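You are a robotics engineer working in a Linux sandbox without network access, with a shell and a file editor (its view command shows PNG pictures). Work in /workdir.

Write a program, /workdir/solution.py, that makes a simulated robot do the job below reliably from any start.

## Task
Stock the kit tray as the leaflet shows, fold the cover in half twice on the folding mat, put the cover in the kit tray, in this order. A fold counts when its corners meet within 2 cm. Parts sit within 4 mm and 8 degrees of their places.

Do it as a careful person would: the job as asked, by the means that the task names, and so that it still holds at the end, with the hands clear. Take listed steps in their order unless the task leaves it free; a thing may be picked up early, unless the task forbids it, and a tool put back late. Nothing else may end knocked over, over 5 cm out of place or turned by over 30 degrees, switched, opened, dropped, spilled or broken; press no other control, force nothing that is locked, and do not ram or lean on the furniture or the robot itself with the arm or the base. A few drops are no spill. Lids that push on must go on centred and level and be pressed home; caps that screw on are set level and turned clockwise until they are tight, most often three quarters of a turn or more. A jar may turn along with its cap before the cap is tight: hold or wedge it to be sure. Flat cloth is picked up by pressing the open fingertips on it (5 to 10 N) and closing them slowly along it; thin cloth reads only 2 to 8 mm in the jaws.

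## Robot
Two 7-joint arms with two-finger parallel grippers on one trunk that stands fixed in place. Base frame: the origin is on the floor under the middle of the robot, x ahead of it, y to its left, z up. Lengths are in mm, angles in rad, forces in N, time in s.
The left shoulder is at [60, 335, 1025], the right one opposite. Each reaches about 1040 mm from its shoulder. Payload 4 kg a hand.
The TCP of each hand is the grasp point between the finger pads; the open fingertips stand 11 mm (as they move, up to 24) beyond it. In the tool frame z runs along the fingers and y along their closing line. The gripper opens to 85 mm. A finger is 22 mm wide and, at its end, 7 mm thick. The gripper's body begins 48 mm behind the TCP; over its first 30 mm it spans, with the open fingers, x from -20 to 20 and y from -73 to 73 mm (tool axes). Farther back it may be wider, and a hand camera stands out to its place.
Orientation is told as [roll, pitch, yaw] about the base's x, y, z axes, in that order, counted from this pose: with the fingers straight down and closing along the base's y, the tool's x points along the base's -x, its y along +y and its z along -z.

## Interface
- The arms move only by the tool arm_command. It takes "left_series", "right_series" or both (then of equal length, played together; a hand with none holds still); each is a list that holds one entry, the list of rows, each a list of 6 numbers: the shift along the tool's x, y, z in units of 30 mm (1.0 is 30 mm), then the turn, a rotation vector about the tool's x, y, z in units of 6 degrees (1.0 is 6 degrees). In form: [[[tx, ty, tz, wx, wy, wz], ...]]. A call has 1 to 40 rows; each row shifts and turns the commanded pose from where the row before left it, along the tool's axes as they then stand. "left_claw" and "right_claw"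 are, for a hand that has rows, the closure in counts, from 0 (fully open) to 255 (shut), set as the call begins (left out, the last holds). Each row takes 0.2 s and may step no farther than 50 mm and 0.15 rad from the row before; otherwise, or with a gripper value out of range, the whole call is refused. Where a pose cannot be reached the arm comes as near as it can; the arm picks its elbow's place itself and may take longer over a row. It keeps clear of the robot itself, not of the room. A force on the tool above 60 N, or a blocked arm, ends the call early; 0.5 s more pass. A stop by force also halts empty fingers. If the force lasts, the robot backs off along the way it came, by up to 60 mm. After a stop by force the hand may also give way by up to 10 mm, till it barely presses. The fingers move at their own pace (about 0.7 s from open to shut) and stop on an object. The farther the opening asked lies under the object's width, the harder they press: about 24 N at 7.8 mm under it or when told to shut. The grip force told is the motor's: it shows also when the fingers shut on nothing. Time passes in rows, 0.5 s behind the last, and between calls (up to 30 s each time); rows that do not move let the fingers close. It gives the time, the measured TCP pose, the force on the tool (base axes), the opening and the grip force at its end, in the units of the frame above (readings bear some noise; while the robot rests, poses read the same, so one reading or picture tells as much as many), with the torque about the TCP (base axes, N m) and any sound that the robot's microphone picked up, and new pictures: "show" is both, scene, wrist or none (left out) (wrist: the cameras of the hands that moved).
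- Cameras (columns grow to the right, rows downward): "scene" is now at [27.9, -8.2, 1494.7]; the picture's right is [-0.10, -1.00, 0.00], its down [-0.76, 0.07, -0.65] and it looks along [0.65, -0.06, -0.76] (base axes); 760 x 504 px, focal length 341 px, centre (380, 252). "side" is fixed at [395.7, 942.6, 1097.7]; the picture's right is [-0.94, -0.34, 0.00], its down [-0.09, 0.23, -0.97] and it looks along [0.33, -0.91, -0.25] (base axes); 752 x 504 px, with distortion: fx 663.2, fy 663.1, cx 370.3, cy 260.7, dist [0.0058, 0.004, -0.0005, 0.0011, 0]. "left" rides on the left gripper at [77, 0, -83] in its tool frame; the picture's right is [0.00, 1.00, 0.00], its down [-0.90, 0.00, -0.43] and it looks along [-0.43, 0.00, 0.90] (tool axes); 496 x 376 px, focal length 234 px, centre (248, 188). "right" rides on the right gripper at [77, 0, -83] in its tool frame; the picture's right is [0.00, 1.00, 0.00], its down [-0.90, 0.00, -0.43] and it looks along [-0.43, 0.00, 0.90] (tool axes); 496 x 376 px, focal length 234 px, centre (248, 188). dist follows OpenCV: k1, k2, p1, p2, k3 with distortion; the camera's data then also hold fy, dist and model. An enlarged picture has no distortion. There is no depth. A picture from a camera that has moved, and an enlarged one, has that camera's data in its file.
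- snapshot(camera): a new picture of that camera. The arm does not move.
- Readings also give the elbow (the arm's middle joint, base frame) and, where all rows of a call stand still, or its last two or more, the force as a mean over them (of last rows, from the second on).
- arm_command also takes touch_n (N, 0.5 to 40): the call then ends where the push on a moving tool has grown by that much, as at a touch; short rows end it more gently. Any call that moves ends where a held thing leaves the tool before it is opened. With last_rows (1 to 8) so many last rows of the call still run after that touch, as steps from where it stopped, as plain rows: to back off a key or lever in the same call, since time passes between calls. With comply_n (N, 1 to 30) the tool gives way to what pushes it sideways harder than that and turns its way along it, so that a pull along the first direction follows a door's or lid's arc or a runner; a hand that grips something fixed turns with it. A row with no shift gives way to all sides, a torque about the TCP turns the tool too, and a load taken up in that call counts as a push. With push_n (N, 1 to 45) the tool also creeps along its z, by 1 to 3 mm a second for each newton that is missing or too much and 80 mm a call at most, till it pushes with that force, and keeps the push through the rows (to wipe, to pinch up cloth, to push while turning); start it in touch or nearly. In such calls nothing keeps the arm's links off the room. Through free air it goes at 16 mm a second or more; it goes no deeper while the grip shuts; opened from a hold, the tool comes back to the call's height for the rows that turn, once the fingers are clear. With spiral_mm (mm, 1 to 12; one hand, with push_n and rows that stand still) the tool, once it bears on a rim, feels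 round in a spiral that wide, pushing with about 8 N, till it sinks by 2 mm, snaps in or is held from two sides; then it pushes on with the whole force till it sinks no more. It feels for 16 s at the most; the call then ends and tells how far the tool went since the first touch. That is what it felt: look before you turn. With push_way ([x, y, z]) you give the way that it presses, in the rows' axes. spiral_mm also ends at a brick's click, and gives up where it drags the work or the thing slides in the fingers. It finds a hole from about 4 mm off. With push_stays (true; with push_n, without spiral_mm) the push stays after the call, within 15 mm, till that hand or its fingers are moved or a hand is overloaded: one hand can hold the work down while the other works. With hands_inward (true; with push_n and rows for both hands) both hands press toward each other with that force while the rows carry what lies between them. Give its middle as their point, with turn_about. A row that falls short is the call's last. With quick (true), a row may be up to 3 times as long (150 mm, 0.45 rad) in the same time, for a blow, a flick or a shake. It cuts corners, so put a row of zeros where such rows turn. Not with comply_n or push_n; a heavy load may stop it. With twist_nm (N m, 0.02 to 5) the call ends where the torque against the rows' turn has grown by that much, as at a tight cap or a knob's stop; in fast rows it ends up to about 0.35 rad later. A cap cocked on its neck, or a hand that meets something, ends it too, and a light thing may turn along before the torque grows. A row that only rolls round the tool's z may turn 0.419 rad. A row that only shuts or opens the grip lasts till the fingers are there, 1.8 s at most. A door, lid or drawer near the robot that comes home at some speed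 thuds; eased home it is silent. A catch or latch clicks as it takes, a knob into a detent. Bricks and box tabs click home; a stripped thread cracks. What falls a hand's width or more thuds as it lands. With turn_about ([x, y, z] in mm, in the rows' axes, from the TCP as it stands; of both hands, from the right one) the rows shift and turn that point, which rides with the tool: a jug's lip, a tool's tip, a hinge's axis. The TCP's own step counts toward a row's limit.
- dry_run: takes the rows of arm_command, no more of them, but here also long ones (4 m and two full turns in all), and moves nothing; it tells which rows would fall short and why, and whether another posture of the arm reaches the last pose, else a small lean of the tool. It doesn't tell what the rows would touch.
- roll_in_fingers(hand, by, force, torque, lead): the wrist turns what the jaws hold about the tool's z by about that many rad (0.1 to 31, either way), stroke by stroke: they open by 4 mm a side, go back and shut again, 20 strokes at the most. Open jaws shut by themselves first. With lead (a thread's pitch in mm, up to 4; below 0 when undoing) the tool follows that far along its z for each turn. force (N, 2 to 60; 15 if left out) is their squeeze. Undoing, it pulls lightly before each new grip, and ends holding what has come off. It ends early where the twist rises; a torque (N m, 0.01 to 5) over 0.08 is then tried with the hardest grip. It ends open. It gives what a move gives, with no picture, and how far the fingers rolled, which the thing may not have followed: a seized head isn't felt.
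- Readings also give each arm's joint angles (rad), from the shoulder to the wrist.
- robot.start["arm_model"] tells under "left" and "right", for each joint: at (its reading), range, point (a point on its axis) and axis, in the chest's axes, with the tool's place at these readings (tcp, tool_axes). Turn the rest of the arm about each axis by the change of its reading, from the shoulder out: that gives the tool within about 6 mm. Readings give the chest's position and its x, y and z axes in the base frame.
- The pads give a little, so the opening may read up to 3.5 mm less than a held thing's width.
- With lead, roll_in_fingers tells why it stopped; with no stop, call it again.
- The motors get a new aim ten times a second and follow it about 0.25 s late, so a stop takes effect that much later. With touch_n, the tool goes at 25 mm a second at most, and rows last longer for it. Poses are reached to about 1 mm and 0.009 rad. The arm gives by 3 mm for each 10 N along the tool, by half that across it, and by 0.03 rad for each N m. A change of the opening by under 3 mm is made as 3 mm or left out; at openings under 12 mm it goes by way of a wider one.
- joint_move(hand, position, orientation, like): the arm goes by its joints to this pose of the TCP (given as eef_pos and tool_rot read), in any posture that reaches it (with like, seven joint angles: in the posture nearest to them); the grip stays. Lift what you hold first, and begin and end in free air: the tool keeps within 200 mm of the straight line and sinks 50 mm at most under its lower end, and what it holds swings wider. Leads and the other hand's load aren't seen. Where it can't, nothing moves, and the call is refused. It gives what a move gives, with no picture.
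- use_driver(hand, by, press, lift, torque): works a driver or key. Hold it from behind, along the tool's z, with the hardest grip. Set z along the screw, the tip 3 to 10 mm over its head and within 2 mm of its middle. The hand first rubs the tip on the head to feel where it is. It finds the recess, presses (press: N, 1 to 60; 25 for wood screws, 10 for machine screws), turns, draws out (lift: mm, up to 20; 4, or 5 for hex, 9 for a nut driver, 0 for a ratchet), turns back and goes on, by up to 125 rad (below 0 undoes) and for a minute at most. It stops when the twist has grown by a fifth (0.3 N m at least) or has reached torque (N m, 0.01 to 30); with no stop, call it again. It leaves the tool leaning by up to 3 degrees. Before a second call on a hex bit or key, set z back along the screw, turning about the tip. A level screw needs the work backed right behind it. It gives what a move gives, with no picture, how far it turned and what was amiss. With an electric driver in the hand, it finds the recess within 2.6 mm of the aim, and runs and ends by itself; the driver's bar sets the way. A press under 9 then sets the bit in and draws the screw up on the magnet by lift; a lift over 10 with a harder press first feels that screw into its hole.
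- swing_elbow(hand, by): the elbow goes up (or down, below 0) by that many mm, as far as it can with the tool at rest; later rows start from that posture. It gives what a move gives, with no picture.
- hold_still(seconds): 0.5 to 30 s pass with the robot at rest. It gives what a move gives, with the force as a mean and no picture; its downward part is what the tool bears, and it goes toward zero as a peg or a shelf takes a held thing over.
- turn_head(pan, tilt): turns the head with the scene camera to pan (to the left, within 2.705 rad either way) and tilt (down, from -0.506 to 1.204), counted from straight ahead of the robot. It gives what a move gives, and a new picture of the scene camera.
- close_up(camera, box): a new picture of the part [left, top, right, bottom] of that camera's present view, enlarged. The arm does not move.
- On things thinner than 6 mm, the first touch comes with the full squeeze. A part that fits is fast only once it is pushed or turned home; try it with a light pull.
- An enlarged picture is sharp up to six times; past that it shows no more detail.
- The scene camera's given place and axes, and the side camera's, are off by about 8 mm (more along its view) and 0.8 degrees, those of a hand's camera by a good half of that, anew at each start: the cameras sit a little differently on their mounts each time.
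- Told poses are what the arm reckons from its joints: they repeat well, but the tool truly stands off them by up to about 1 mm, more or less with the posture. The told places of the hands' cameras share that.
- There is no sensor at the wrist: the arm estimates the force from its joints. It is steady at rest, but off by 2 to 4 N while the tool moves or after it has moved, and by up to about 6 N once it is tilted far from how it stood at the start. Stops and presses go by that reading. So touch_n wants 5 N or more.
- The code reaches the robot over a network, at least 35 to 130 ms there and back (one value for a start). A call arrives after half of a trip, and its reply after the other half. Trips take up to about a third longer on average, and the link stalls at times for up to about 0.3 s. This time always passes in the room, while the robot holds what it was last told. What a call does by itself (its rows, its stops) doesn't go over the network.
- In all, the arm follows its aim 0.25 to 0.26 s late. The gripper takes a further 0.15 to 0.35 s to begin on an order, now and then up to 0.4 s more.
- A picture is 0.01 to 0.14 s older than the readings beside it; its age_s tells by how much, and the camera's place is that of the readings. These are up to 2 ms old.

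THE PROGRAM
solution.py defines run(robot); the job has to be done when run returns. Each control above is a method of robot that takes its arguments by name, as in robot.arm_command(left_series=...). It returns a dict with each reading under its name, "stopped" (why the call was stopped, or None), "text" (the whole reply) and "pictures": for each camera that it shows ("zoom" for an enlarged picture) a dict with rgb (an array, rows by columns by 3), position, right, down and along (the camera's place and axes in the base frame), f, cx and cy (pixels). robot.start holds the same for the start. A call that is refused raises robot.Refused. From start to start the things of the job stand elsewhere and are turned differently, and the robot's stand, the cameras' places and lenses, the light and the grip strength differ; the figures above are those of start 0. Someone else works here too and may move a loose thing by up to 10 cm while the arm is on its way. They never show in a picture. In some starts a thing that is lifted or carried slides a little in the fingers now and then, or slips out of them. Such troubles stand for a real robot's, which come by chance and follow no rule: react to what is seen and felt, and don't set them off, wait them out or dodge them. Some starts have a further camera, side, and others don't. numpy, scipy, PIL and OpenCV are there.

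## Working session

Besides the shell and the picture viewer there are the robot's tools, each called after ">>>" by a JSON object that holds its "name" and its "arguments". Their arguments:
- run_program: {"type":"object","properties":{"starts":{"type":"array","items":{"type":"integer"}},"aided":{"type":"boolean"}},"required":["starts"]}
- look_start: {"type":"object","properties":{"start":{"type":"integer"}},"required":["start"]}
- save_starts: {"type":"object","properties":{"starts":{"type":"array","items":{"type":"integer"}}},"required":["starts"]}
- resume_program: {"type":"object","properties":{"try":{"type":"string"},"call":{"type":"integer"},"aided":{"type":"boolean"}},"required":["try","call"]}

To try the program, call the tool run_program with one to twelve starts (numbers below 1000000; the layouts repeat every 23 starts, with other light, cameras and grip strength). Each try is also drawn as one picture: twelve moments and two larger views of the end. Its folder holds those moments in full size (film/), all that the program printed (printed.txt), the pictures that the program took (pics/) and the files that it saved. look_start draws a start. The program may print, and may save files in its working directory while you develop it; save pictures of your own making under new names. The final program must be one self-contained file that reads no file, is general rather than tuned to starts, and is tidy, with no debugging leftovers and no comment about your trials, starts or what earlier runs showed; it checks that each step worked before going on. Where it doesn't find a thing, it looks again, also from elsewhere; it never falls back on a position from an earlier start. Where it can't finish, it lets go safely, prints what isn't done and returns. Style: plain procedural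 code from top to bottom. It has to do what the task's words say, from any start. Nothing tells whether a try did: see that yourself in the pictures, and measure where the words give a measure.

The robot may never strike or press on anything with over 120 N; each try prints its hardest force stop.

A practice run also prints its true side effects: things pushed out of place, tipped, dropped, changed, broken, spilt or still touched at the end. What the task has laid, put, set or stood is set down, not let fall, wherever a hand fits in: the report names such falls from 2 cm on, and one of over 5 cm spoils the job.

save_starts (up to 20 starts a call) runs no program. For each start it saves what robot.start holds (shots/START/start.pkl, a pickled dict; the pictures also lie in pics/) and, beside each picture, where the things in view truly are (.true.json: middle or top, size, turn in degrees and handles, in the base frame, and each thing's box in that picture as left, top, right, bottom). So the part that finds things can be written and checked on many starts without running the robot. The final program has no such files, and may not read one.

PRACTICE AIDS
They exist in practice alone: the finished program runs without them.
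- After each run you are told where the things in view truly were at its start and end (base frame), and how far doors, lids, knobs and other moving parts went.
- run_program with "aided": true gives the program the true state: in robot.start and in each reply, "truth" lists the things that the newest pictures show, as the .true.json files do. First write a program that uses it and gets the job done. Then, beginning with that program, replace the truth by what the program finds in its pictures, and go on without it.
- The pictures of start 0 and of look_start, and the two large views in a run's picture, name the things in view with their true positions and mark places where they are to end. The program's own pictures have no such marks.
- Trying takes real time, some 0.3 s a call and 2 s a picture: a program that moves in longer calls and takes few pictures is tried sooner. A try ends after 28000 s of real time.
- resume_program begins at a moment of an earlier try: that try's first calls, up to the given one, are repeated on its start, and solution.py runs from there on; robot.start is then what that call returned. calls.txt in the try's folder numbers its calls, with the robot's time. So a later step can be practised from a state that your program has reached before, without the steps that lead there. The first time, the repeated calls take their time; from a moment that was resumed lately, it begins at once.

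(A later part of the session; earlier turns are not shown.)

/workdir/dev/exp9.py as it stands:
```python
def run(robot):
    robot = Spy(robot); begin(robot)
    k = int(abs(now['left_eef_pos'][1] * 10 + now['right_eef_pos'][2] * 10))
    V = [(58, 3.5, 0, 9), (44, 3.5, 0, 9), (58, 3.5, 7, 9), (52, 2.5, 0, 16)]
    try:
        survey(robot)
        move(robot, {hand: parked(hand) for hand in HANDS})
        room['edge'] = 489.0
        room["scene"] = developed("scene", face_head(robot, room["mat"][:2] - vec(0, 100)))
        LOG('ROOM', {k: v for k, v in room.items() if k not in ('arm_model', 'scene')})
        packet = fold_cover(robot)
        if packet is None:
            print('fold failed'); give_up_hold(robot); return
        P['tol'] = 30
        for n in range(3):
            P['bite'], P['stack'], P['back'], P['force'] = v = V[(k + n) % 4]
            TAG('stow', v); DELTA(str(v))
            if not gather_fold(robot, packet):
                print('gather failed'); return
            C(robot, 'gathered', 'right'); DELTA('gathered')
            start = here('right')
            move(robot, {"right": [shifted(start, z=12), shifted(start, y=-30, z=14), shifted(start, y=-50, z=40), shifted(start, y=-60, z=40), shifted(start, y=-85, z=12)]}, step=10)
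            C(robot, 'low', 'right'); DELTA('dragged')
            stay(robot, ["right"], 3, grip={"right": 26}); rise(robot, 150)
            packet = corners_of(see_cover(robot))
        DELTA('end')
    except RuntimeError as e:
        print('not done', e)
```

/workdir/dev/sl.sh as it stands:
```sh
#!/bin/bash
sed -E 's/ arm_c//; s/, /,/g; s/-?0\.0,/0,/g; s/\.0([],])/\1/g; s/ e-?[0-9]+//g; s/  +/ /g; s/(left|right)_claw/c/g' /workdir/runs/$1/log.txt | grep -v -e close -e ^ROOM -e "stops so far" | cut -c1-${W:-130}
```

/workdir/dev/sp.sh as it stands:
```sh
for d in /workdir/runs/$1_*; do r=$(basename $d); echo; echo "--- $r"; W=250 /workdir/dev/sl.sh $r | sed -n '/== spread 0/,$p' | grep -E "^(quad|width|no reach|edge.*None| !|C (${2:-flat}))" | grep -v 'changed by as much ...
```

>>> {"name": "run_program", "arguments": {"starts": [39,43,32,27,28,34,47,29], "aided": true}}

```text
start 39: the program ran to its end; ended at 370 s after 196 calls; force stops 0; side effects: none; picture: runs/038_start39/film.png
truly, at the start (base frame, mm): thread spool middle [566.0, -448.0, 773.0], turned 49.0 degrees; webbing coil middle [543.0, -212.0, 752.0], turned -106.0 degrees; piping reel middle [752.0, -212.0, 752.0], turned 132.0 degrees; webbing coil middle [565.0, -528.0, 752.0], turned 67.0 degrees; piping reel middle [558.0, -320.0, 752.0], turned 136.0 degrees; tack box middle [570.0, -678.0, 762.0], turned -79.0 degrees; cover middle [656.0, 75.0, 763.0], its own corners [[756.0, 109.0, 744.0], [692.0, -17.0, 743.0], [668.0, 51.0, 795.0], [538.0, 203.0, 743.0]], 29% lying open; kit tray top [818.0, -448.0, 744.0], turned -90.0 degrees; kit tray middle [778.0, -448.0, 765.0], turned -90.0 degrees
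truly, at the end (base frame, mm): thread spool middle [566.0, -448.0, 773.0], turned 49.0 degrees; webbing coil middle [543.0, -212.0, 752.0], turned -106.0 degrees; piping reel middle [697.0, -266.0, 752.0], turned 93.0 degrees; webbing coil middle [565.0, -528.0, 752.0], turned 67.0 degrees; piping reel middle [558.0, -320.0, 752.0], turned 136.0 degrees; tack box middle [570.0, -678.0, 762.0], turned -79.0 degrees; cover middle [763.0, -211.0, 751.0], its own corners [[660.0, -192.0, 742.0], [671.0, -109.0, 743.0], [662.0, -123.0, 756.0], [668.0, -146.0, 751.0]], 24% lying open; folding mat top [718.0, 92.0, 742.0], turned -90.0 degrees; kit tray top [818.0, -449.0, 744.0], turned -90.0 degrees

start 43: the program ran to its end; ended at 561 s after 278 calls; force stops 0; side effects: none; picture: runs/038_start43/film.png
truly, at the start (base frame, mm): thread spool middle [569.0, -408.0, 773.0], turned -30.0 degrees; webbing coil middle [547.0, -51.0, 752.0], turned -69.0 degrees; piping reel middle [668.0, -39.0, 752.0], turned 165.0 degrees; webbing coil middle [703.0, -496.0, 752.0], turned -110.0 degrees; piping reel middle [531.0, -322.0, 752.0], turned 84.0 degrees; tack box middle [530.0, -502.0, 762.0], turned -10.0 degrees; cover middle [678.0, 377.0, 765.0], its own corners [[758.0, 426.0, 743.0], [731.0, 289.0, 743.0], [718.0, 347.0, 799.0], [596.0, 438.0, 743.0]], 24% lying open; folding mat top [718.0, 292.0, 742.0], turned -90.0 degrees; kit tray top [818.0, -248.0, 744.0], turned -90.0 degrees; kit tray middle [778.0, -248.0, 765.0], turned -90.0 degrees
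truly, at the end (base frame, mm): thread spool middle [569.0, -408.0, 773.0], turned -30.0 degrees; webbing coil middle [547.0, -51.0, 752.0], turned -69.0 degrees; piping reel middle [649.0, -39.0, 765.0], turned -153.0 degrees; webbing coil middle [703.0, -496.0, 752.0], turned -110.0 degrees; piping reel middle [531.0, -322.0, 752.0], turned 84.0 degrees; tack box middle [530.0, -502.0, 762.0], turned -10.0 degrees; cover middle [785.0, -36.0, 751.0], its own corners [[704.0, 49.0, 754.0], [696.0, 43.0, 757.0], [693.0, 70.0, 747.0], [703.0, 19.0, 757.0]], 23% lying open; folding mat top [718.0, 292.0, 742.0], turned -90.0 degrees; kit tray top [817.0, -255.0, 744.0], turned -90.0 degrees; kit tray middle [777.0, -255.0, 765.0], turned -90.0 degrees

start 32: the program ran to its end; ended at 319 s after 166 calls; force stops 0; side effects: none; picture: runs/038_start32/film.png
truly, at the start (base frame, mm): thread spool middle [617.0, -517.0, 773.0], turned -146.0 degrees; webbing coil middle [641.0, -26.0, 752.0], turned 90.0 degrees; piping reel middle [550.0, -13.0, 752.0], turned -76.0 degrees; webbing coil middle [538.0, -298.0, 752.0], turned 94.0 degrees; piping reel middle [573.0, -184.0, 752.0], turned -177.0 degrees; tack box middle [629.0, -442.0, 762.0], turned -70.0 degrees; cover middle [704.0, 271.0, 765.0], its own corners [[793.0, 312.0, 743.0], [772.0, 178.0, 743.0], [733.0, 254.0, 792.0], [623.0, 354.0, 743.0]], 23% lying open; kit tray top [818.0, -248.0, 744.0], turned -90.0 degrees; kit tray middle [778.0, -248.0, 765.0], turned -90.0 degrees
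truly, at the end (base frame, mm): thread spool middle [617.0, -517.0, 773.0], turned -146.0 degrees; webbing coil middle [641.0, -26.0, 752.0], turned 90.0 degrees; piping reel middle [550.0, -13.0, 752.0], turned -76.0 degrees; webbing coil middle [538.0, -298.0, 752.0], turned 94.0 degrees; piping reel middle [573.0, -184.0, 752.0], turned -177.0 degrees; tack box middle [629.0, -442.0, 762.0], turned -70.0 degrees; cover middle [781.0, -22.0, 747.0], its own corners [[706.0, 81.0, 746.0], [707.0, 80.0, 747.0], [696.0, 59.0, 749.0], [700.0, 88.0, 743.0]], 24% lying open; folding mat top [718.0, 292.0, 742.0], turned -90.0 degrees; kit tray top [816.0, -261.0, 744.0], turned -90.0 degrees; kit tray middle [776.0, -261.0, 765.0], turned -90.0 degrees

start 27: the program ran to its end; ended at 479 s after 238 calls; force stops 0; side effects: none; picture: runs/038_start27/film.png
truly, at the start (base frame, mm): thread spool middle [567.0, -376.0, 773.0], turned -73.0 degrees; webbing coil middle [543.0, -77.0, 753.0], turned -52.0 degrees; piping reel middle [667.0, -143.0, 752.0], turned -61.0 degrees; webbing coil middle [544.0, -477.0, 752.0], turned 25.0 degrees; piping reel middle [557.0, -186.0, 752.0], turned -105.0 degrees; tack box middle [597.0, -603.0, 762.0], turned -168.0 degrees; cover middle [674.0, 211.0, 766.0], its own corners [[754.0, 263.0, 743.0], [749.0, 127.0, 743.0], [750.0, 202.0, 787.0], [582.0, 270.0, 743.0]], 24% lying open; kit tray top [818.0, -348.0, 744.0], turned -90.0 degrees; kit tray middle [778.0, -348.0, 765.0], turned -90.0 degrees
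truly, at the end (base frame, mm): thread spool middle [567.0, -376.0, 773.0], turned -73.0 degrees; webbing coil middle [543.0, -77.0, 753.0], turned -52.0 degrees; piping reel middle [667.0, -143.0, 752.0], turned -61.0 degrees; webbing coil middle [544.0, -477.0, 752.0], turned 25.0 degrees; piping reel middle [557.0, -186.0, 752.0], turned -105.0 degrees; tack box middle [597.0, -603.0, 762.0], turned -168.0 degrees; cover middle [786.0, -111.0, 747.0], its own corners [[707.0, -4.0, 747.0], [719.0, -26.0, 758.0], [706.0, -40.0, 758.0], [706.0, 2.0, 747.0]], 24% lying open; folding mat top [718.0, 192.0, 742.0], turned -90.0 degrees; kit tray top [818.0, -348.0, 744.0], turned -90.0 degrees; kit tray middle [778.0, -348.0, 765.0], turned -90.0 degrees

start 28: the program ran to its end; ended at 333 s after 178 calls; force stops 0; side effects: none; picture: runs/038_start28/film.png
truly, at the start (base frame, mm): thread spool middle [564.0, -357.0, 773.0], turned -162.0 degrees; webbing coil middle [645.0, -83.0, 753.0], turned 154.0 degrees; piping reel middle [569.0, -175.0, 752.0], turned -106.0 degrees; webbing coil middle [586.0, -555.0, 752.0], turned 106.0 degrees; piping reel middle [550.0, -273.0, 752.0], turned -70.0 degrees; tack box middle [535.0, -439.0, 762.0], turned 150.0 degrees; cover middle [679.0, 269.0, 765.0], its own corners [[768.0, 279.0, 743.0], [693.0, 167.0, 743.0], [706.0, 221.0, 779.0], [645.0, 421.0, 743.0]], 24% lying open; folding mat top [718.0, 192.0, 742.0], turned -90.0 degrees; kit tray top [818.0, -348.0, 744.0], turned -90.0 degrees; kit tray middle [778.0, -348.0, 765.0], turned -90.0 degrees
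truly, at the end (base frame, mm): thread spool middle [564.0, -357.0, 773.0], turned -162.0 degrees; webbing coil middle [645.0, -83.0, 753.0], turned 154.0 degrees; piping reel middle [569.0, -175.0, 752.0], turned -106.0 degrees; webbing coil middle [586.0, -555.0, 752.0], turned 106.0 degrees; piping reel middle [550.0, -273.0, 752.0], turned -70.0 degrees; tack box middle [535.0, -439.0, 762.0], turned 150.0 degrees; cover middle [787.0, -106.0, 747.0], its own corners [[724.0, -2.0, 750.0], [708.0, 11.0, 744.0], [710.0, 22.0, 743.0], [720.0, -43.0, 749.0]], 26% lying open; folding mat top [718.0, 192.0, 742.0], turned -90.0 degrees; kit tray top [818.0, -348.0, 744.0], turned -90.0 degrees; kit tray middle [778.0, -348.0, 765.0], turned -90.0 degrees

start 34: the program ran to its end; ended at 340 s after 184 calls; force stops 0; side effects: none; picture: runs/038_start34/film.png
truly, at the start (base frame, mm): thread spool middle [510.0, -126.0, 773.0], turned -164.0 degrees; webbing coil middle [669.0, -123.0, 752.0], turned 0.0 degrees; piping reel middle [588.0, -147.0, 752.0], turned -96.0 degrees; webbing coil middle [564.0, -449.0, 752.0], turned 155.0 degrees; piping reel middle [559.0, -267.0, 752.0], turned -110.0 degrees; tack box middle [578.0, -564.0, 762.0], turned -10.0 degrees; cover middle [675.0, 274.0, 764.0], its own corners [[758.0, 306.0, 743.0], [704.0, 183.0, 743.0], [708.0, 241.0, 784.0], [574.0, 354.0, 743.0]], 23% lying open; folding mat top [718.0, 192.0, 742.0], turned -90.0 degrees; kit tray top [818.0, -348.0, 744.0], turned -90.0 degrees; kit tray middle [778.0, -348.0, 765.0], turned -90.0 degrees
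truly, at the end (base frame, mm): thread spool middle [510.0, -126.0, 773.0], turned -164.0 degrees; webbing coil middle [667.0, -125.0, 752.0], turned -5.0 degrees; piping reel middle [588.0, -147.0, 752.0], turned -96.0 degrees; webbing coil middle [564.0, -449.0, 752.0], turned 155.0 degrees; piping reel middle [559.0, -267.0, 752.0], turned -110.0 degrees; tack box middle [578.0, -564.0, 762.0], turned -10.0 degrees; cover middle [767.0, -123.0, 748.0], its own corners [[679.0, -68.0, 741.0], [683.0, -9.0, 743.0], [677.0, -28.0, 745.0], [683.0, -47.0, 748.0]], 24% lying open; folding mat top [718.0, 192.0, 742.0], turned -90.0 degrees; kit tray top [819.0, -358.0, 744.0], turned -90.0 degrees; kit tray middle [779.0, -359.0, 765.0], turned -90.0 degrees

start 47: the program ran to its end; ended at 410 s after 208 calls; force stops 0; side effects: none; picture: runs/038_start47/film.png
truly, at the start (base frame, mm): thread spool middle [567.0, -433.0, 773.0], turned 112.0 degrees; webbing coil middle [657.0, -196.0, 752.0], turned 8.0 degrees; piping reel middle [560.0, -214.0, 752.0], turned -111.0 degrees; webbing coil middle [526.0, -599.0, 752.0], turned 162.0 degrees; piping reel middle [558.0, -349.0, 752.0], turned 47.0 degrees; tack box middle [632.0, -630.0, 762.0], turned 128.0 degrees; cover middle [684.0, 142.0, 766.0], its own corners [[754.0, 195.0, 743.0], [732.0, 60.0, 743.0], [674.0, 114.0, 801.0], [604.0, 206.0, 743.0]], 20% lying open; kit tray top [818.0, -398.0, 744.0], turned -90.0 degrees; kit tray middle [778.0, -398.0, 765.0], turned -90.0 degrees
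truly, at the end (base frame, mm): thread spool middle [567.0, -433.0, 773.0], turned 112.0 degrees; webbing coil middle [657.0, -196.0, 752.0], turned 8.0 degrees; piping reel middle [560.0, -214.0, 752.0], turned -111.0 degrees; webbing coil middle [526.0, -599.0, 752.0], turned 162.0 degrees; piping reel middle [558.0, -349.0, 752.0], turned 47.0 degrees; tack box middle [632.0, -630.0, 762.0], turned 128.0 degrees; cover middle [779.0, -161.0, 746.0], its own corners [[696.0, -52.0, 758.0], [692.0, -77.0, 749.0], [667.0, -142.0, 741.0], [694.0, -49.0, 743.0]], 28% lying open; folding mat top [718.0, 142.0, 742.0], turned -90.0 degrees; kit tray top [818.0, -404.0, 744.0], turned -90.0 degrees; kit tray middle [778.0, -404.0, 765.0], turned -90.0 degrees

start 29: the program ran to its end; ended at 426 s after 217 calls; force stops 0; side effects: none; picture: runs/038_start29/film.png
truly, at the start (base frame, mm): thread spool middle [571.0, -280.0, 773.0], turned 165.0 degrees; webbing coil middle [546.0, -72.0, 754.0], turned 170.0 degrees; piping reel middle [564.0, -202.0, 752.0], turned 96.0 degrees; webbing coil middle [565.0, -393.0, 752.0], turned -99.0 degrees; piping reel middle [719.0, -145.0, 752.0], turned 79.0 degrees; tack box middle [615.0, -622.0, 762.0], turned 85.0 degrees; cover middle [666.0, 175.0, 764.0], its own corners [[763.0, 180.0, 743.0], [676.0, 77.0, 743.0], [688.0, 103.0, 776.0], [675.0, 334.0, 743.0]], 24% lying open; kit tray top [818.0, -348.0, 744.0], turned -90.0 degrees; kit tray middle [778.0, -348.0, 765.0], turned -90.0 degrees
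truly, at the end (base frame, mm): thread spool middle [571.0, -280.0, 773.0], turned 165.0 degrees; webbing coil middle [546.0, -72.0, 754.0], turned 170.0 degrees; piping reel middle [564.0, -202.0, 752.0], turned 96.0 degrees; webbing coil middle [565.0, -393.0, 752.0], turned -99.0 degrees; piping reel middle [714.0, -153.0, 752.0], turned 69.0 degrees; tack box middle [615.0, -622.0, 762.0], turned 85.0 degrees; cover middle [790.0, -182.0, 756.0], its own corners [[715.0, -91.0, 748.0], [717.0, -84.0, 744.0], [714.0, -73.0, 741.0], [717.0, -104.0, 772.0]], 22% lying open; folding mat top [718.0, 192.0, 742.0], turned -90.0 degrees; kit tray top [818.0, -354.0, 744.0], turned -90.0 degrees; kit tray middle [778.0, -354.0, 765.0], turned -90.0 degrees
```

```bash
cd /workdir; dev/sp.sh 038 'flat|packet' | sed -E 's/\] \[[0-9,]+,([0-9]+)\]$/] \1/'; for d in runs/038_*; do echo "$(basename $d) $(grep '^C delta' $d/log.txt | sed 's/C delta //; s/, /,/g; s/gathered/G/; s/dragged/D/; s/gap /g/' | tr '\n' '|')"; done
```

```text
--- 038_start27
r38 w475 r72 w330 r6 w320 r5 w316 r8 w322 r10 w363 r10 C flat #138 [[864,-34,743],[874,362,754],[534,396,750],[507,-16,743]] 542
 ! right hand out of reach,approached as far as the arm can: row 1  ! right hand out of reach,approached as far as the arm can: row 1  ! right hand out of reach,approached as far as the arm can: row 1  ! right hand out of reach,approached as far as the arm can: row 1 C packet #188 [[708,183,744],[716,174,757],[706,174,760],[705,178,744]] 18

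--- 038_start28
r74 w520 r32 w375 r16 w383 r8 C flat #80 [[866,366,756],[874,-38,743],[521,-51,743],[525,362,743]] 541
 ! right hand out of reach,approached as far as the arm can: row 1  ! right hand out of reach,approached as far as the arm can: row 1  ! right hand out of reach,approached as far as the arm can: row 1 C packet #128 [[695,176,743],[688,161,744],[691,169,743],[695,161,748]] 16

--- 038_start29
r27 w520 r30 w367 r27 w349 r16 w340 r26 w378 r12 C flat #117 [[869,365,757],[874,-43,743],[518,-46,751],[523,367,748]] 540
 ! right hand out of reach,approached as far as the arm can: row 1  ! right hand out of reach,approached as far as the arm can: row 1  ! right hand out of reach,approached as far as the arm can: row 1 C packet #166 [[690,171,746],[692,162,745],[691,163,743],[683,144,749]] 28

--- 038_start32
r50 w392 r36 w373 r8 C flat #61 [[840,13,743],[868,415,756],[524,442,743],[503,27,747]] 532
 ! right hand out of reach,approached as far as the arm can: row 1  ! right hand out of reach,approached as far as the arm can: row 1 C packet #108 [[695,269,745],[694,270,746],[691,269,749],[688,266,743]] 7
 ! right hand out of reach,approached as far as the arm can: row 1  ! right hand out of reach,approached as far as the arm can: row 1  ! right hand out of reach,approached as far as the arm can: row 1  ! right hand out of reach,approached as far as the arm can: row 1  ! right hand out of reach,approached as far as the arm can: row 1  ! right hand out of reach,approached as far as the arm can: row 1 
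--- 038_start34
r52 w495 r37 w371 r33 w363 r11 C flat #86 [[519,373,743],[521,-44,747],[870,-39,757],[869,361,750]] 541
 ! right hand out of reach,approached as far as the arm can: row 1  ! right hand out of reach,approached as far as the arm can: row 1 C packet #133 [[699,172,746],[689,164,743],[690,163,745],[700,171,745]] 13

--- 038_start39
r41 w499 r29 w343 r17 w379 r20 w383 r10 C flat #99 [[519,271,743],[528,-139,753],[864,-142,758],[866,262,757]] 538
 ! right hand out of reach,approached as far as the arm can: row 1  ! right hand out of reach,approached as far as the arm can: row 1 C packet #146 [[702,74,752],[691,63,743],[692,64,754],[705,73,751]] 18

--- 038_start43
r54 w491 r17 w363 r302 w520 r21 w365 r27 w495 r33 w363 r23 w376 r10 C flat #176 [[886,412,744],[871,21,757],[528,12,745],[547,417,754]] 536
 ! right hand out of reach,approached as far as the arm can: row 1  ! right hand out of reach,approached as far as the arm can: row 1 C packet #223 [[696,271,753],[690,260,756],[686,265,743],[696,240,759]] 31
 ! right hand out of reach,approached as far as the arm can: row 1  ! right hand out of reach,approached as far as the arm can: row 1  ! right hand out of reach,approached as far as the arm can: row 1  ! right hand out of reach,approached as far as the arm can: row 1 
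--- 038_start47
r43 w318 r79 w395 r38 w369 r13 w383 r12 C flat #110 [[866,-89,761],[868,316,756],[522,317,743],[532,-91,752]] 532
 ! right hand out of reach,approached as far as the arm can: row 1  ! right hand out of reach,approached as far as the arm can: row 1 C packet #157 [[701,115,748],[697,121,750],[693,111,747],[701,115,743]] 11

038_start27 (58,3.5,0,9) w36.5 d-6 g18|G w4.8 d-7 g19|D w3.2 d-23 g34|(44,3.5,0,9) w36.0 d-22 g33|G w10.0 d-26 g36|D w9.5 d-28 g35|(58,3.5,7,9) w36.5 d-28 g36|G w3.5 d-28 g35|D w3.5 d-32 g43|end w36.5 d-32 g43|
038_start28 (58,3.5,7,9) w36.5 d4 g17|G w2.9 d3 g16|D w2.9 d-10 g34|(52,2.5,0,16) w35.9 d-10 g34|G w6.8 d-18 g43|D w7.2 d-26 g53|(58,3.5,0,9) w35.9 d-26 g53|G w7.2 d-31 g58|D w4.8 d-40 g67|end w35.5 d-39 g66|
038_start29 (52,2.5,0,16) w36.4 d-5 g28|G w4.3 d-14 g30|D w4.3 d-14 g29|(58,3.5,0,9) w36.4 d-13 g29|G w4.3 d-16 g32|D w4.3 d-14 g31|(44,3.5,0,9) w36.4 d-14 g31|G w6.5 d-14 g30|D w3.6 d-20 g46|end w36.4 d-19 g44|
038_start32 (44,3.5,0,9) w36.3 d2 g8|G w10.3 d2 g8|D w9.9 d-6 g19|(58,3.5,7,9) w36.1 d-6 g18|G w15.6 d-9 g20|D w6.8 d-9 g20|(52,2.5,0,16) w35.6 d-10 g20|G w4.0 d-13 g25|D w4.0 d-16 g31|end w36.1 d-15 g30|
038_start34 (58,3.5,0,9) w36.4 d8 g13|G w3.6 d2 g12|D w3.2 d-18 g31|(44,3.5,0,9) w36.4 d-18 g30|G w6.8 d-19 g32|D w3.6 d-23 g38|(58,3.5,7,9) w36.4 d-23 g38|G w6.5 d-20 g34|D w3.2 d-38 g58|end w36.4 d-39 g59|
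038_start39 (58,3.5,7,9) w36.0 d10 g19|G w8.0 d7 g17|D w3.6 d-18 g26|(52,2.5,0,16) w36.4 d-16 g25|G w12.8 d-18 g29|D w10.4 d-28 g38|(58,3.5,0,9) w36.4 d-27 g38|G w5.2 d-32 g45|D w3.6 d-52 g84|end w36.4 d-53 g84|
038_start43 (52,2.5,0,16) w36.8 d-7 g32|G w10.8 d-6 g33|D w4.4 d-14 g40|(58,3.5,0,9) w36.4 d-14 g39|G w8.1 d-13 g40|D w4.8 d-16 g43|(44,3.5,0,9) w36.0 d-14 g42|G w4.8 d-18 g46|D w4.0 d-24 g54|end w36.0 d-22 g53|
038_start47 (58,3.5,0,9) w36.0 d1 g11|G w4.4 d-2 g16|D w3.6 d-10 g21|(44,3.5,0,9) w35.6 d-10 g21|G w8.1 d-10 g21|D w7.5 d-26 g38|(58,3.5,7,9) w35.6 d-26 g37|G w3.6 d-30 g44|D w3.2 d-59 g97|end w36.0 d-59 g97|
```

```bash
cd /workdir; ls; ls dev; wc -l dev/*.py
```

```text
__pycache__
dev
pics
runs
shots
solution.py
start0
view
BA007.pkl
E007.pkl
base0.py
base1.py
box.pkl
cam.py
cl.sh
cloth.py
cloth_032.py
cloth_old.py
data.py
dbg.py
exp2.py
exp3.py
exp4.py
exp5.py
exp6.py
exp7.py
exp8.py
exp9.py
exp_common.py
fold.py
fold_032.py
head.py
kin.py
lg.sh
mk.sh
mkr.py
motion.py
sheet.py
sl.sh
sp.sh
stock.py
survey.py
t_ba.py
t_box.py
t_box2.py
t_cal.py
t_coarse.py
t_col.py
t_fing.py
t_mock.py
t_peg.py
t_pick.py
t_pinch.py
t_pinch2.py
t_plan.py
t_red.py
t_sheet.py
t_side.py
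t_tips.py
t_tray.py
vision.py
x1.py
x10.py
x11.py
x12.py
x13.py
x14.py
x15.py
x15b.py
x16.py
x17.py
x18.py
x2.py
x3.py
x4.py
x5.py
x6.py
x7.py
x8.py
x9.py
xc.py
    41 dev/base0.py
    98 dev/base1.py
    15 dev/cam.py
   351 dev/cloth.py
   333 dev/cloth_032.py
   373 dev/cloth_old.py
    19 dev/data.py
    62 dev/dbg.py
    44 dev/exp2.py
    24 dev/exp3.py
    11 dev/exp4.py
    25 dev/exp5.py
    26 dev/exp6.py
    30 dev/exp7.py
    23 dev/exp8.py
    30 dev/exp9.py
    57 dev/exp_common.py
   210 dev/fold.py
   200 dev/fold_032.py
    37 dev/head.py
    19 dev/kin.py
    22 dev/mkr.py
   185 dev/motion.py
    18 dev/sheet.py
   278 dev/stock.py
    72 dev/survey.py
    24 dev/t_ba.py
    18 dev/t_box.py
    18 dev/t_box2.py
    23 dev/t_cal.py
    19 dev/t_coarse.py
    18 dev/t_col.py
    17 dev/t_fing.py
    35 dev/t_mock.py
    27 dev/t_peg.py
    14 dev/t_pick.py
    25 dev/t_pinch.py
    20 dev/t_pinch2.py
    20 dev/t_plan.py
    16 dev/t_red.py
    11 dev/t_sheet.py
    11 dev/t_side.py
    14 dev/t_tips.py
    23 dev/t_tray.py
   319 dev/vision.py
    44 dev/x1.py
    68 dev/x10.py
    71 dev/x11.py
    53 dev/x12.py
    77 dev/x13.py
    54 dev/x14.py
   115 dev/x15.py
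    36 dev/x15b.py
    88 dev/x16.py
     6 dev/x17.py
    42 dev/x18.py
    40 dev/x2.py
    30 dev/x3.py
    58 dev/x4.py
    46 dev/x5.py
    46 dev/x6.py
    46 dev/x7.py
    63 dev/x8.py
    63 dev/x9.py
    45 dev/xc.py
  4366 total
```

```bash
cd /workdir; cat dev/head.py dev/motion.py dev/dbg.py
```

```text
"""Stock the kit tray, spread the cover, fold it twice and lay it in the tray.

Lengths are in mm, angles in rad. A hand pose is [x, y, z, yaw, lean_x, lean_y], where the lean
points the way in which the fingers tip out of the vertical. A frame on the table is [x, y, yaw].
"""
import cv2
import numpy as np
from scipy.ndimage import minimum_filter1d
from scipy.optimize import least_squares
from scipy.spatial.transform import Rotation

UP = np.array([0.0, 0.0, 1.0])
HAND_DOWN = np.diag([-1.0, 1.0, -1.0])
SHOULDER = {"left": np.array([60.0, 335.0, 1025.0]), "right": np.array([60.0, -335.0, 1025.0])}
UPPER_ARM, FOREARM, WRIST_TO_TCP = 421.0, 314.4, 309.5
WORKSPACE = (300, -950), (1350, 800)
HANDS, CAMERAS = ("left", "right"), ("left", "right", "scene")

MAT_SIZE, MAT_TOP = np.array([420.0, 500.0]), 2.0
TRAY_SIZE, TRAY_RIM, TRAY_FLOOR = np.array([320.0, 290.0]), 27.2, 4.0
BAY, PEG_ROW, PEG_TOP, HOLE = 40.0, -118.0, 49.5, 6.0
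BOX_LENGTH = 70.0
# The tray's walls, ribs and pegs in its own frame: centre x and y, half sizes, height over the table.
TRAY_BLOCKS = np.array([(x, 0, 2, 145, TRAY_RIM) for x in (-158, -78, 158)] + [(0, y, 160, 2, TRAY_RIM) for y in (-143, 143)]
                       + [(PEG_ROW, y, 38, 1.5, 18) for y in (-126, -90)] + [(PEG_ROW, y, 4, 4, PEG_TOP) for y in (108, 36, -36)])
# Width across the jaws, height, and height of the fingertips over the part's foot when it is held.
PARTS = {"spool": (37.0, 66.0, 36.0), "coil": (50.0, 24.0, 9.0), "reel": (50.0, 25.0, 9.0), "box": (30.0, 45.0, 24.0)}
# The leaflet's steps: part, its place along the row of pegs, and its foot's height over the tray's floor.
KIT = [("spool", 108.0, 0.0), ("coil", 36.0, 0.0), ("reel", -36.0, 0.0),
       ("coil", 36.0, 24.0), ("reel", -36.0, 25.0), ("box", -108.0, 0.0)]
COVER_SIZE = np.array([348.0, 414.0])
# How far the jaws open to pinch cloth from above and to clamp it from the side, and the hand's lean for the clamp.
PINCH, CLAMP, CLAMP_LEAN = 36.0, 56.0, 1.2
CHANCE = np.random.default_rng(1)

now = {}
room = {}


def vec(*values):
    return np.array(values, float)


def norm(v):
    return float(np.linalg.norm(v))


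def unit(v):
    return np.asarray(v, float) / max(norm(v), 1e-9)


def heading(angle):
    return vec(np.cos(angle), np.sin(angle))


def bearing(v):
    return float(np.arctan2(v[1], v[0]))


def wrap(angle, period=2 * np.pi):
    return (angle + period / 2) % period - period / 2


def turn(rotvec):
    return cv2.Rodrigues(np.array(rotvec, float))[0]


def axes(pose):
    return turn([pose[5], -pose[4], 0]) @ turn([0, 0, pose[3]]) @ HAND_DOWN


def home_yaw(hand):
    return np.pi if hand == "left" else -np.pi


def measured(hand):
    return (np.array(now[hand + "_eef_pos"], float),
            Rotation.from_euler("xyz", now[hand + "_tool_rot"]).as_matrix() @ HAND_DOWN)


def here(hand):
    place, frame = measured(hand)
    lean = unit(frame[:2, 2]) * np.arccos(np.clip(-frame[2, 2], -1, 1))
    upright = turn([-lean[1], lean[0], 0]) @ frame
    last = now.get(hand + "_yaw", home_yaw(hand) - np.sign(home_yaw(hand)) * now[hand + "_joint angles"][6])
    return np.r_[place, last + wrap(bearing(-upright[:, 0]) - last), lean]


def opening(hand):
    return now[hand + "_gripper_width"]


def tip_length(width):
    return np.sqrt(57.7 ** 2 - (width / 2 - 5.2) ** 2) - 33.0


def counts(width):
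    return int(np.clip(round(255 * (1 - width / 85.0)), 0, 255))


def yaw_for(hand, closing):
    return home_yaw(hand) + wrap(closing - np.pi / 2 - home_yaw(hand), np.pi)


def forearm_way(hand, wrist):
    span, along = norm(wrist - SHOULDER[hand]), unit(wrist - SHOULDER[hand])
    at_wrist = np.arccos(np.clip((span ** 2 + FOREARM ** 2 - UPPER_ARM ** 2) / (2 * span * FOREARM), -1, 1))
    return np.cos(at_wrist) * along - np.sin(at_wrist) * unit(UP - along[2] * along)


def within_reach(hand, pose):
    fingers = axes(pose)[:, 2]
    wrist = pose[:3] - WRIST_TO_TCP * fingers
    return 300 < norm(wrist - SHOULDER[hand]) < 722 and forearm_way(hand, wrist) @ fingers > np.cos(1.8)


def reaching(hand, place, yaw, way=None, least=0.0, most=1.4, tip=0.0):
    """The least leaning pose that brings the point this far beyond the TCP to the place, or None."""
    outward = unit((place - SHOULDER[hand])[:2])
    way = outward if way is None else way * np.copysign(1, way @ outward)
    for lean in np.arange(least, most, 0.02):
        pose = np.r_[place, yaw, lean * way]
        pose[:3] -= tip * axes(pose)[:, 2]
        if within_reach(hand, pose):
            return pose
    return None


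def arm_frames(hand, joints):
    model = room["arm_model"][hand]
    frame, shift, points, lines = np.eye(3), np.array(now["chest position"], float), [], []
    for point, axis, change in zip(np.array(model["point"]), model["axis"], joints - np.array(model["at"])):
        points.append(frame @ point + shift)
        lines.append(frame @ axis)
        step = turn(unit(axis) * change)
        shift, frame = shift + frame @ (point - step @ point), frame @ step
    return frame @ model["tcp"] + shift, frame @ np.transpose(model["tool_axes"]), np.array(points), np.array(lines)


def follow(hand, joints, pose):
    for _ in range(3):
        place, frame, points, lines = arm_frames(hand, joints)
        error = np.r_[(pose[:3] - place) / 1000, Rotation.from_matrix(axes(pose) @ frame.T).as_rotvec()]
        jacobian = np.r_[np.cross(lines, place - points).T / 1000, lines.T]
        joints = joints + jacobian.T @ np.linalg.solve(jacobian @ jacobian.T + 1e-4 * np.eye(6), error)
    return joints


def elbow_sag(hand, joints):
    points = arm_frames(hand, joints)[2]
    along = unit(points[5] - points[1])
    elbow = points[3] - points[1]
    elbow -= (elbow @ along) * along
    return (unit(UP - along[2] * along) * norm(elbow) - elbow)[2], points[3]


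def rows_before_elbow_strays(hand, path, raised):
    joints = np.array(now[hand + "_joint angles"], float)
    most = max(110, raised * (elbow_sag(hand, joints)[0] + 70))
    for done, pose in enumerate(path):
        joints = follow(hand, joints, pose)
        sag, elbow = elbow_sag(hand, joints)
        if sag > most or (sag > 8 and elbow[1] < room["wall"] + 120):
            return done
    return len(path)


def note(reply):
    now.update(reply)
    now.update({hand + "_yaw": here(hand)[3] for hand in HANDS})
    return reply


def rows_along(start, path):
    place, frame, rows = start[:3], axes(start), []
    for pose in path:
        spin = Rotation.from_matrix(frame.T @ axes(pose)).as_rotvec()
        rows.append(np.r_[frame.T @ (pose[:3] - place) / 30, np.degrees(spin) / 6].tolist())
        place, frame = pose[:3], axes(pose)
    return rows


def move(robot, goals, step=42.0, rest=0, grip=None, **options):
    goals = {hand: np.atleast_2d(poses) for hand, poses in goals.items()}
    paths = {hand: [here(hand)] for hand in goals}
    for leg in range(max(len(poses) for poses in goals.values())):
        changes = {hand: poses[min(leg, len(poses) - 1)] - paths[hand][-1] for hand, poses in goals.items()}
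        count = 1 + int(max(max(norm(c[:3]) / step, (abs(c[3]) + norm(c[4:])) / 0.135) for c in changes.values()))
        for hand, change in changes.items():
            paths[hand] += list(paths[hand][-1] + np.outer(np.arange(1, count + 1) / count, change))
    paths = {hand: path[1:] + [path[-1]] * rest for hand, path in paths.items()}
    options.update({hand + "_claw": counts(width) for hand, width in (grip or {}).items()})
    raised = False
    while True:
        clear = {hand: rows_before_elbow_strays(hand, path[:40], raised) for hand, path in paths.items()}
        left = len(next(iter(paths.values())))
        count = min(clear.values())
        if not raised and count < min(left, 40):
            for hand in paths:
                if clear[hand] < min(left, 40) and elbow_sag(hand, now[hand + "_joint angles"])[0] > 3:
                    note(robot.swing_elbow(hand=hand, by=300))
            raised = True
            continue
        count = max(min([count] + [sum(abs(pose[3] - here(hand)[3]) < 2.9 for pose in path) for hand, path in paths.items()]), 1)
        series = {hand + "_series": [rows_along(here(hand), path[:count])] for hand, path in paths.items()}
        if note(robot.arm_command(**series, **options))["stopped"]:
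            return False
        if any(norm(here(hand)[:3] - path[count - 1][:3]) > 15 or abs(here(hand)[3] - path[count - 1][3]) > 0.15
               for hand, path in paths.items()):
            return False
        if count == left:
            return True
        paths, raised = {hand: path[count:] for hand, path in paths.items()}, False


def stay(robot, hands, rows, grip=None, **options):
    options.update({hand + "_claw": counts(width) for hand, width in (grip or {}).items()})
    return note(robot.arm_command(**{hand + "_series": [[[0.0] * 6] * rows] for hand in hands}, **options))


def shifted(pose, x=0.0, y=0.0, z=0.0):
    return pose + vec(x, y, z, 0, 0, 0)


import time as _time, pickle as _pickle, json as _json
np.set_printoptions(precision=2, suppress=True, linewidth=220)
_D = {'n': 0, 'truth': {}}
def LOG(*a):
    with open('log.txt', 'a') as f: print(*a, file=f)
def cover():
    return _D['truth'].get('cover')
class Spy:
    def __init__(s, robot):
        s._r = robot; s.start = robot.start; s.Refused = robot.Refused
        for t in robot.start.get('truth') or []: _D['truth'][t['name']] = t
    def __getattr__(s, name):
        def call(**kw):
            _D['n'] += 1
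            r = getattr(s._r, name)(**kw)
            hs = [h for h in ('left', 'right') if h + '_series' in kw or kw.get('hand') == h]
            o = {k: (round(v, 2) if isinstance(v, float) else v) for k, v in kw.items() if not k.endswith('_series') and k != 'push_way'}
            n = [len(kw[k][0]) for k in kw if k.endswith('_series')][:1]
            (hs or name == 'close_up') and LOG('#%d' % _D['n'], r.get('t', ''), name[:5], *n, *['%s=%s' % a for a in o.items()], *['|%s %s r%s F%s w%s e%d' % (h[0], r[h + '_eef_pos'], np.round(r[h + '_tool_rot'], 2).tolist(), r[h + '_force'], r[h + '_gripper_width'], r[h + '_elbow'][1]) for h in hs if h + '_eef_pos' in r])
            if hs:
                for l in r['text'].split('\n'):
                    if not l.startswith(('t:', 'left_', 'right_', 'chest', 'head', 'left joints', 'right joints')): LOG('   !', l)
            for t in r.get('truth') or []: _D['truth'][t['name']] = t
            _D['all'] = r.get('truth')
            if room.get('held') and r.get('truth'):
                pl, fr = measured('right')
                for t in r['truth']:
                    if t['name'].endswith(room['held']['kind']) and norm(np.array(t['centre']) - pl) < 70: LOG('      inhand', fr.T @ (np.array(t['centre']) - pl), t['centre'], 'tilt', t.get('tilt'))
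            c = cover()
            if c and c['own_corners'] != _D.get('lastc'):
                _D['lastc'] = c['own_corners']
                LOG('      cover', np.array(c['own_corners']).astype(int).tolist(), c['lies_open'], c['top_z'])
            if r.get('pictures'):
                with open('calls.jsonl', 'a') as f:
                    print(_json.dumps({'n': _D['n'], 'cams': list(r['pictures']), 'truth': r.get('truth'), 'tag': _D.get('tag'), 'now': {k: v for k, v in {**now, **r}.items() if k.startswith(('left_', 'right_'))}}), file=f)
            return r
        return call
def TAG(*a):
    _D['tag'] = ' '.join(map(str, a)); LOG('==', *a)
def SHOW(robot, *hands):
    for h in hands: robot.snapshot(camera=h)
P = dict(inset=26, left=0.5, right=-4, slack=0, up=2, roll=1.45, bite=57, lay=('low', 0))
def C(robot, tag, *cams):
    for c in cams:
        if c == 't': zoom_on(robot, 'scene', room['scene'], at_level([room['tray'][:2] + d for d in ((-130, -170), (-130, 400), (180, 400), (180, -170))], 742))
        else: SHOW(robot, c)
    if not cams: zoom_on(robot, 'scene', room['scene'], at_level([room['mat'][:2] + d for d in ((-300, -330), (-300, 260), (220, 260), (220, -330))], 742))
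    if not cover(): return True
    o = np.array(cover()['own_corners'])
    D = np.linalg.norm(o[:, None] - o, axis=-1)[np.triu_indices(4, 1)]
    LOG('C', tag, '#%d' % _D['n'], round(opening('left'), 1), round(opening('right'), 1), o.astype(int).tolist(), np.sort(D).astype(int).tolist())
    return True

def MARK():
    if cover():
        o = np.array(cover()['own_corners']); _D['top'] = o[:, 1] > o[:, 1].mean()
def DELTA(tag):
    if cover():
        o = np.array(cover()['own_corners']); t = _D['top']
        LOG('C delta', tag, 'w%.1f' % opening('right'), 'd%.0f' % (o[t, 1].mean() - o[~t, 1].mean()), 'gap %.0f' % np.linalg.norm(o[:, None] - o, axis=-1).max())
```

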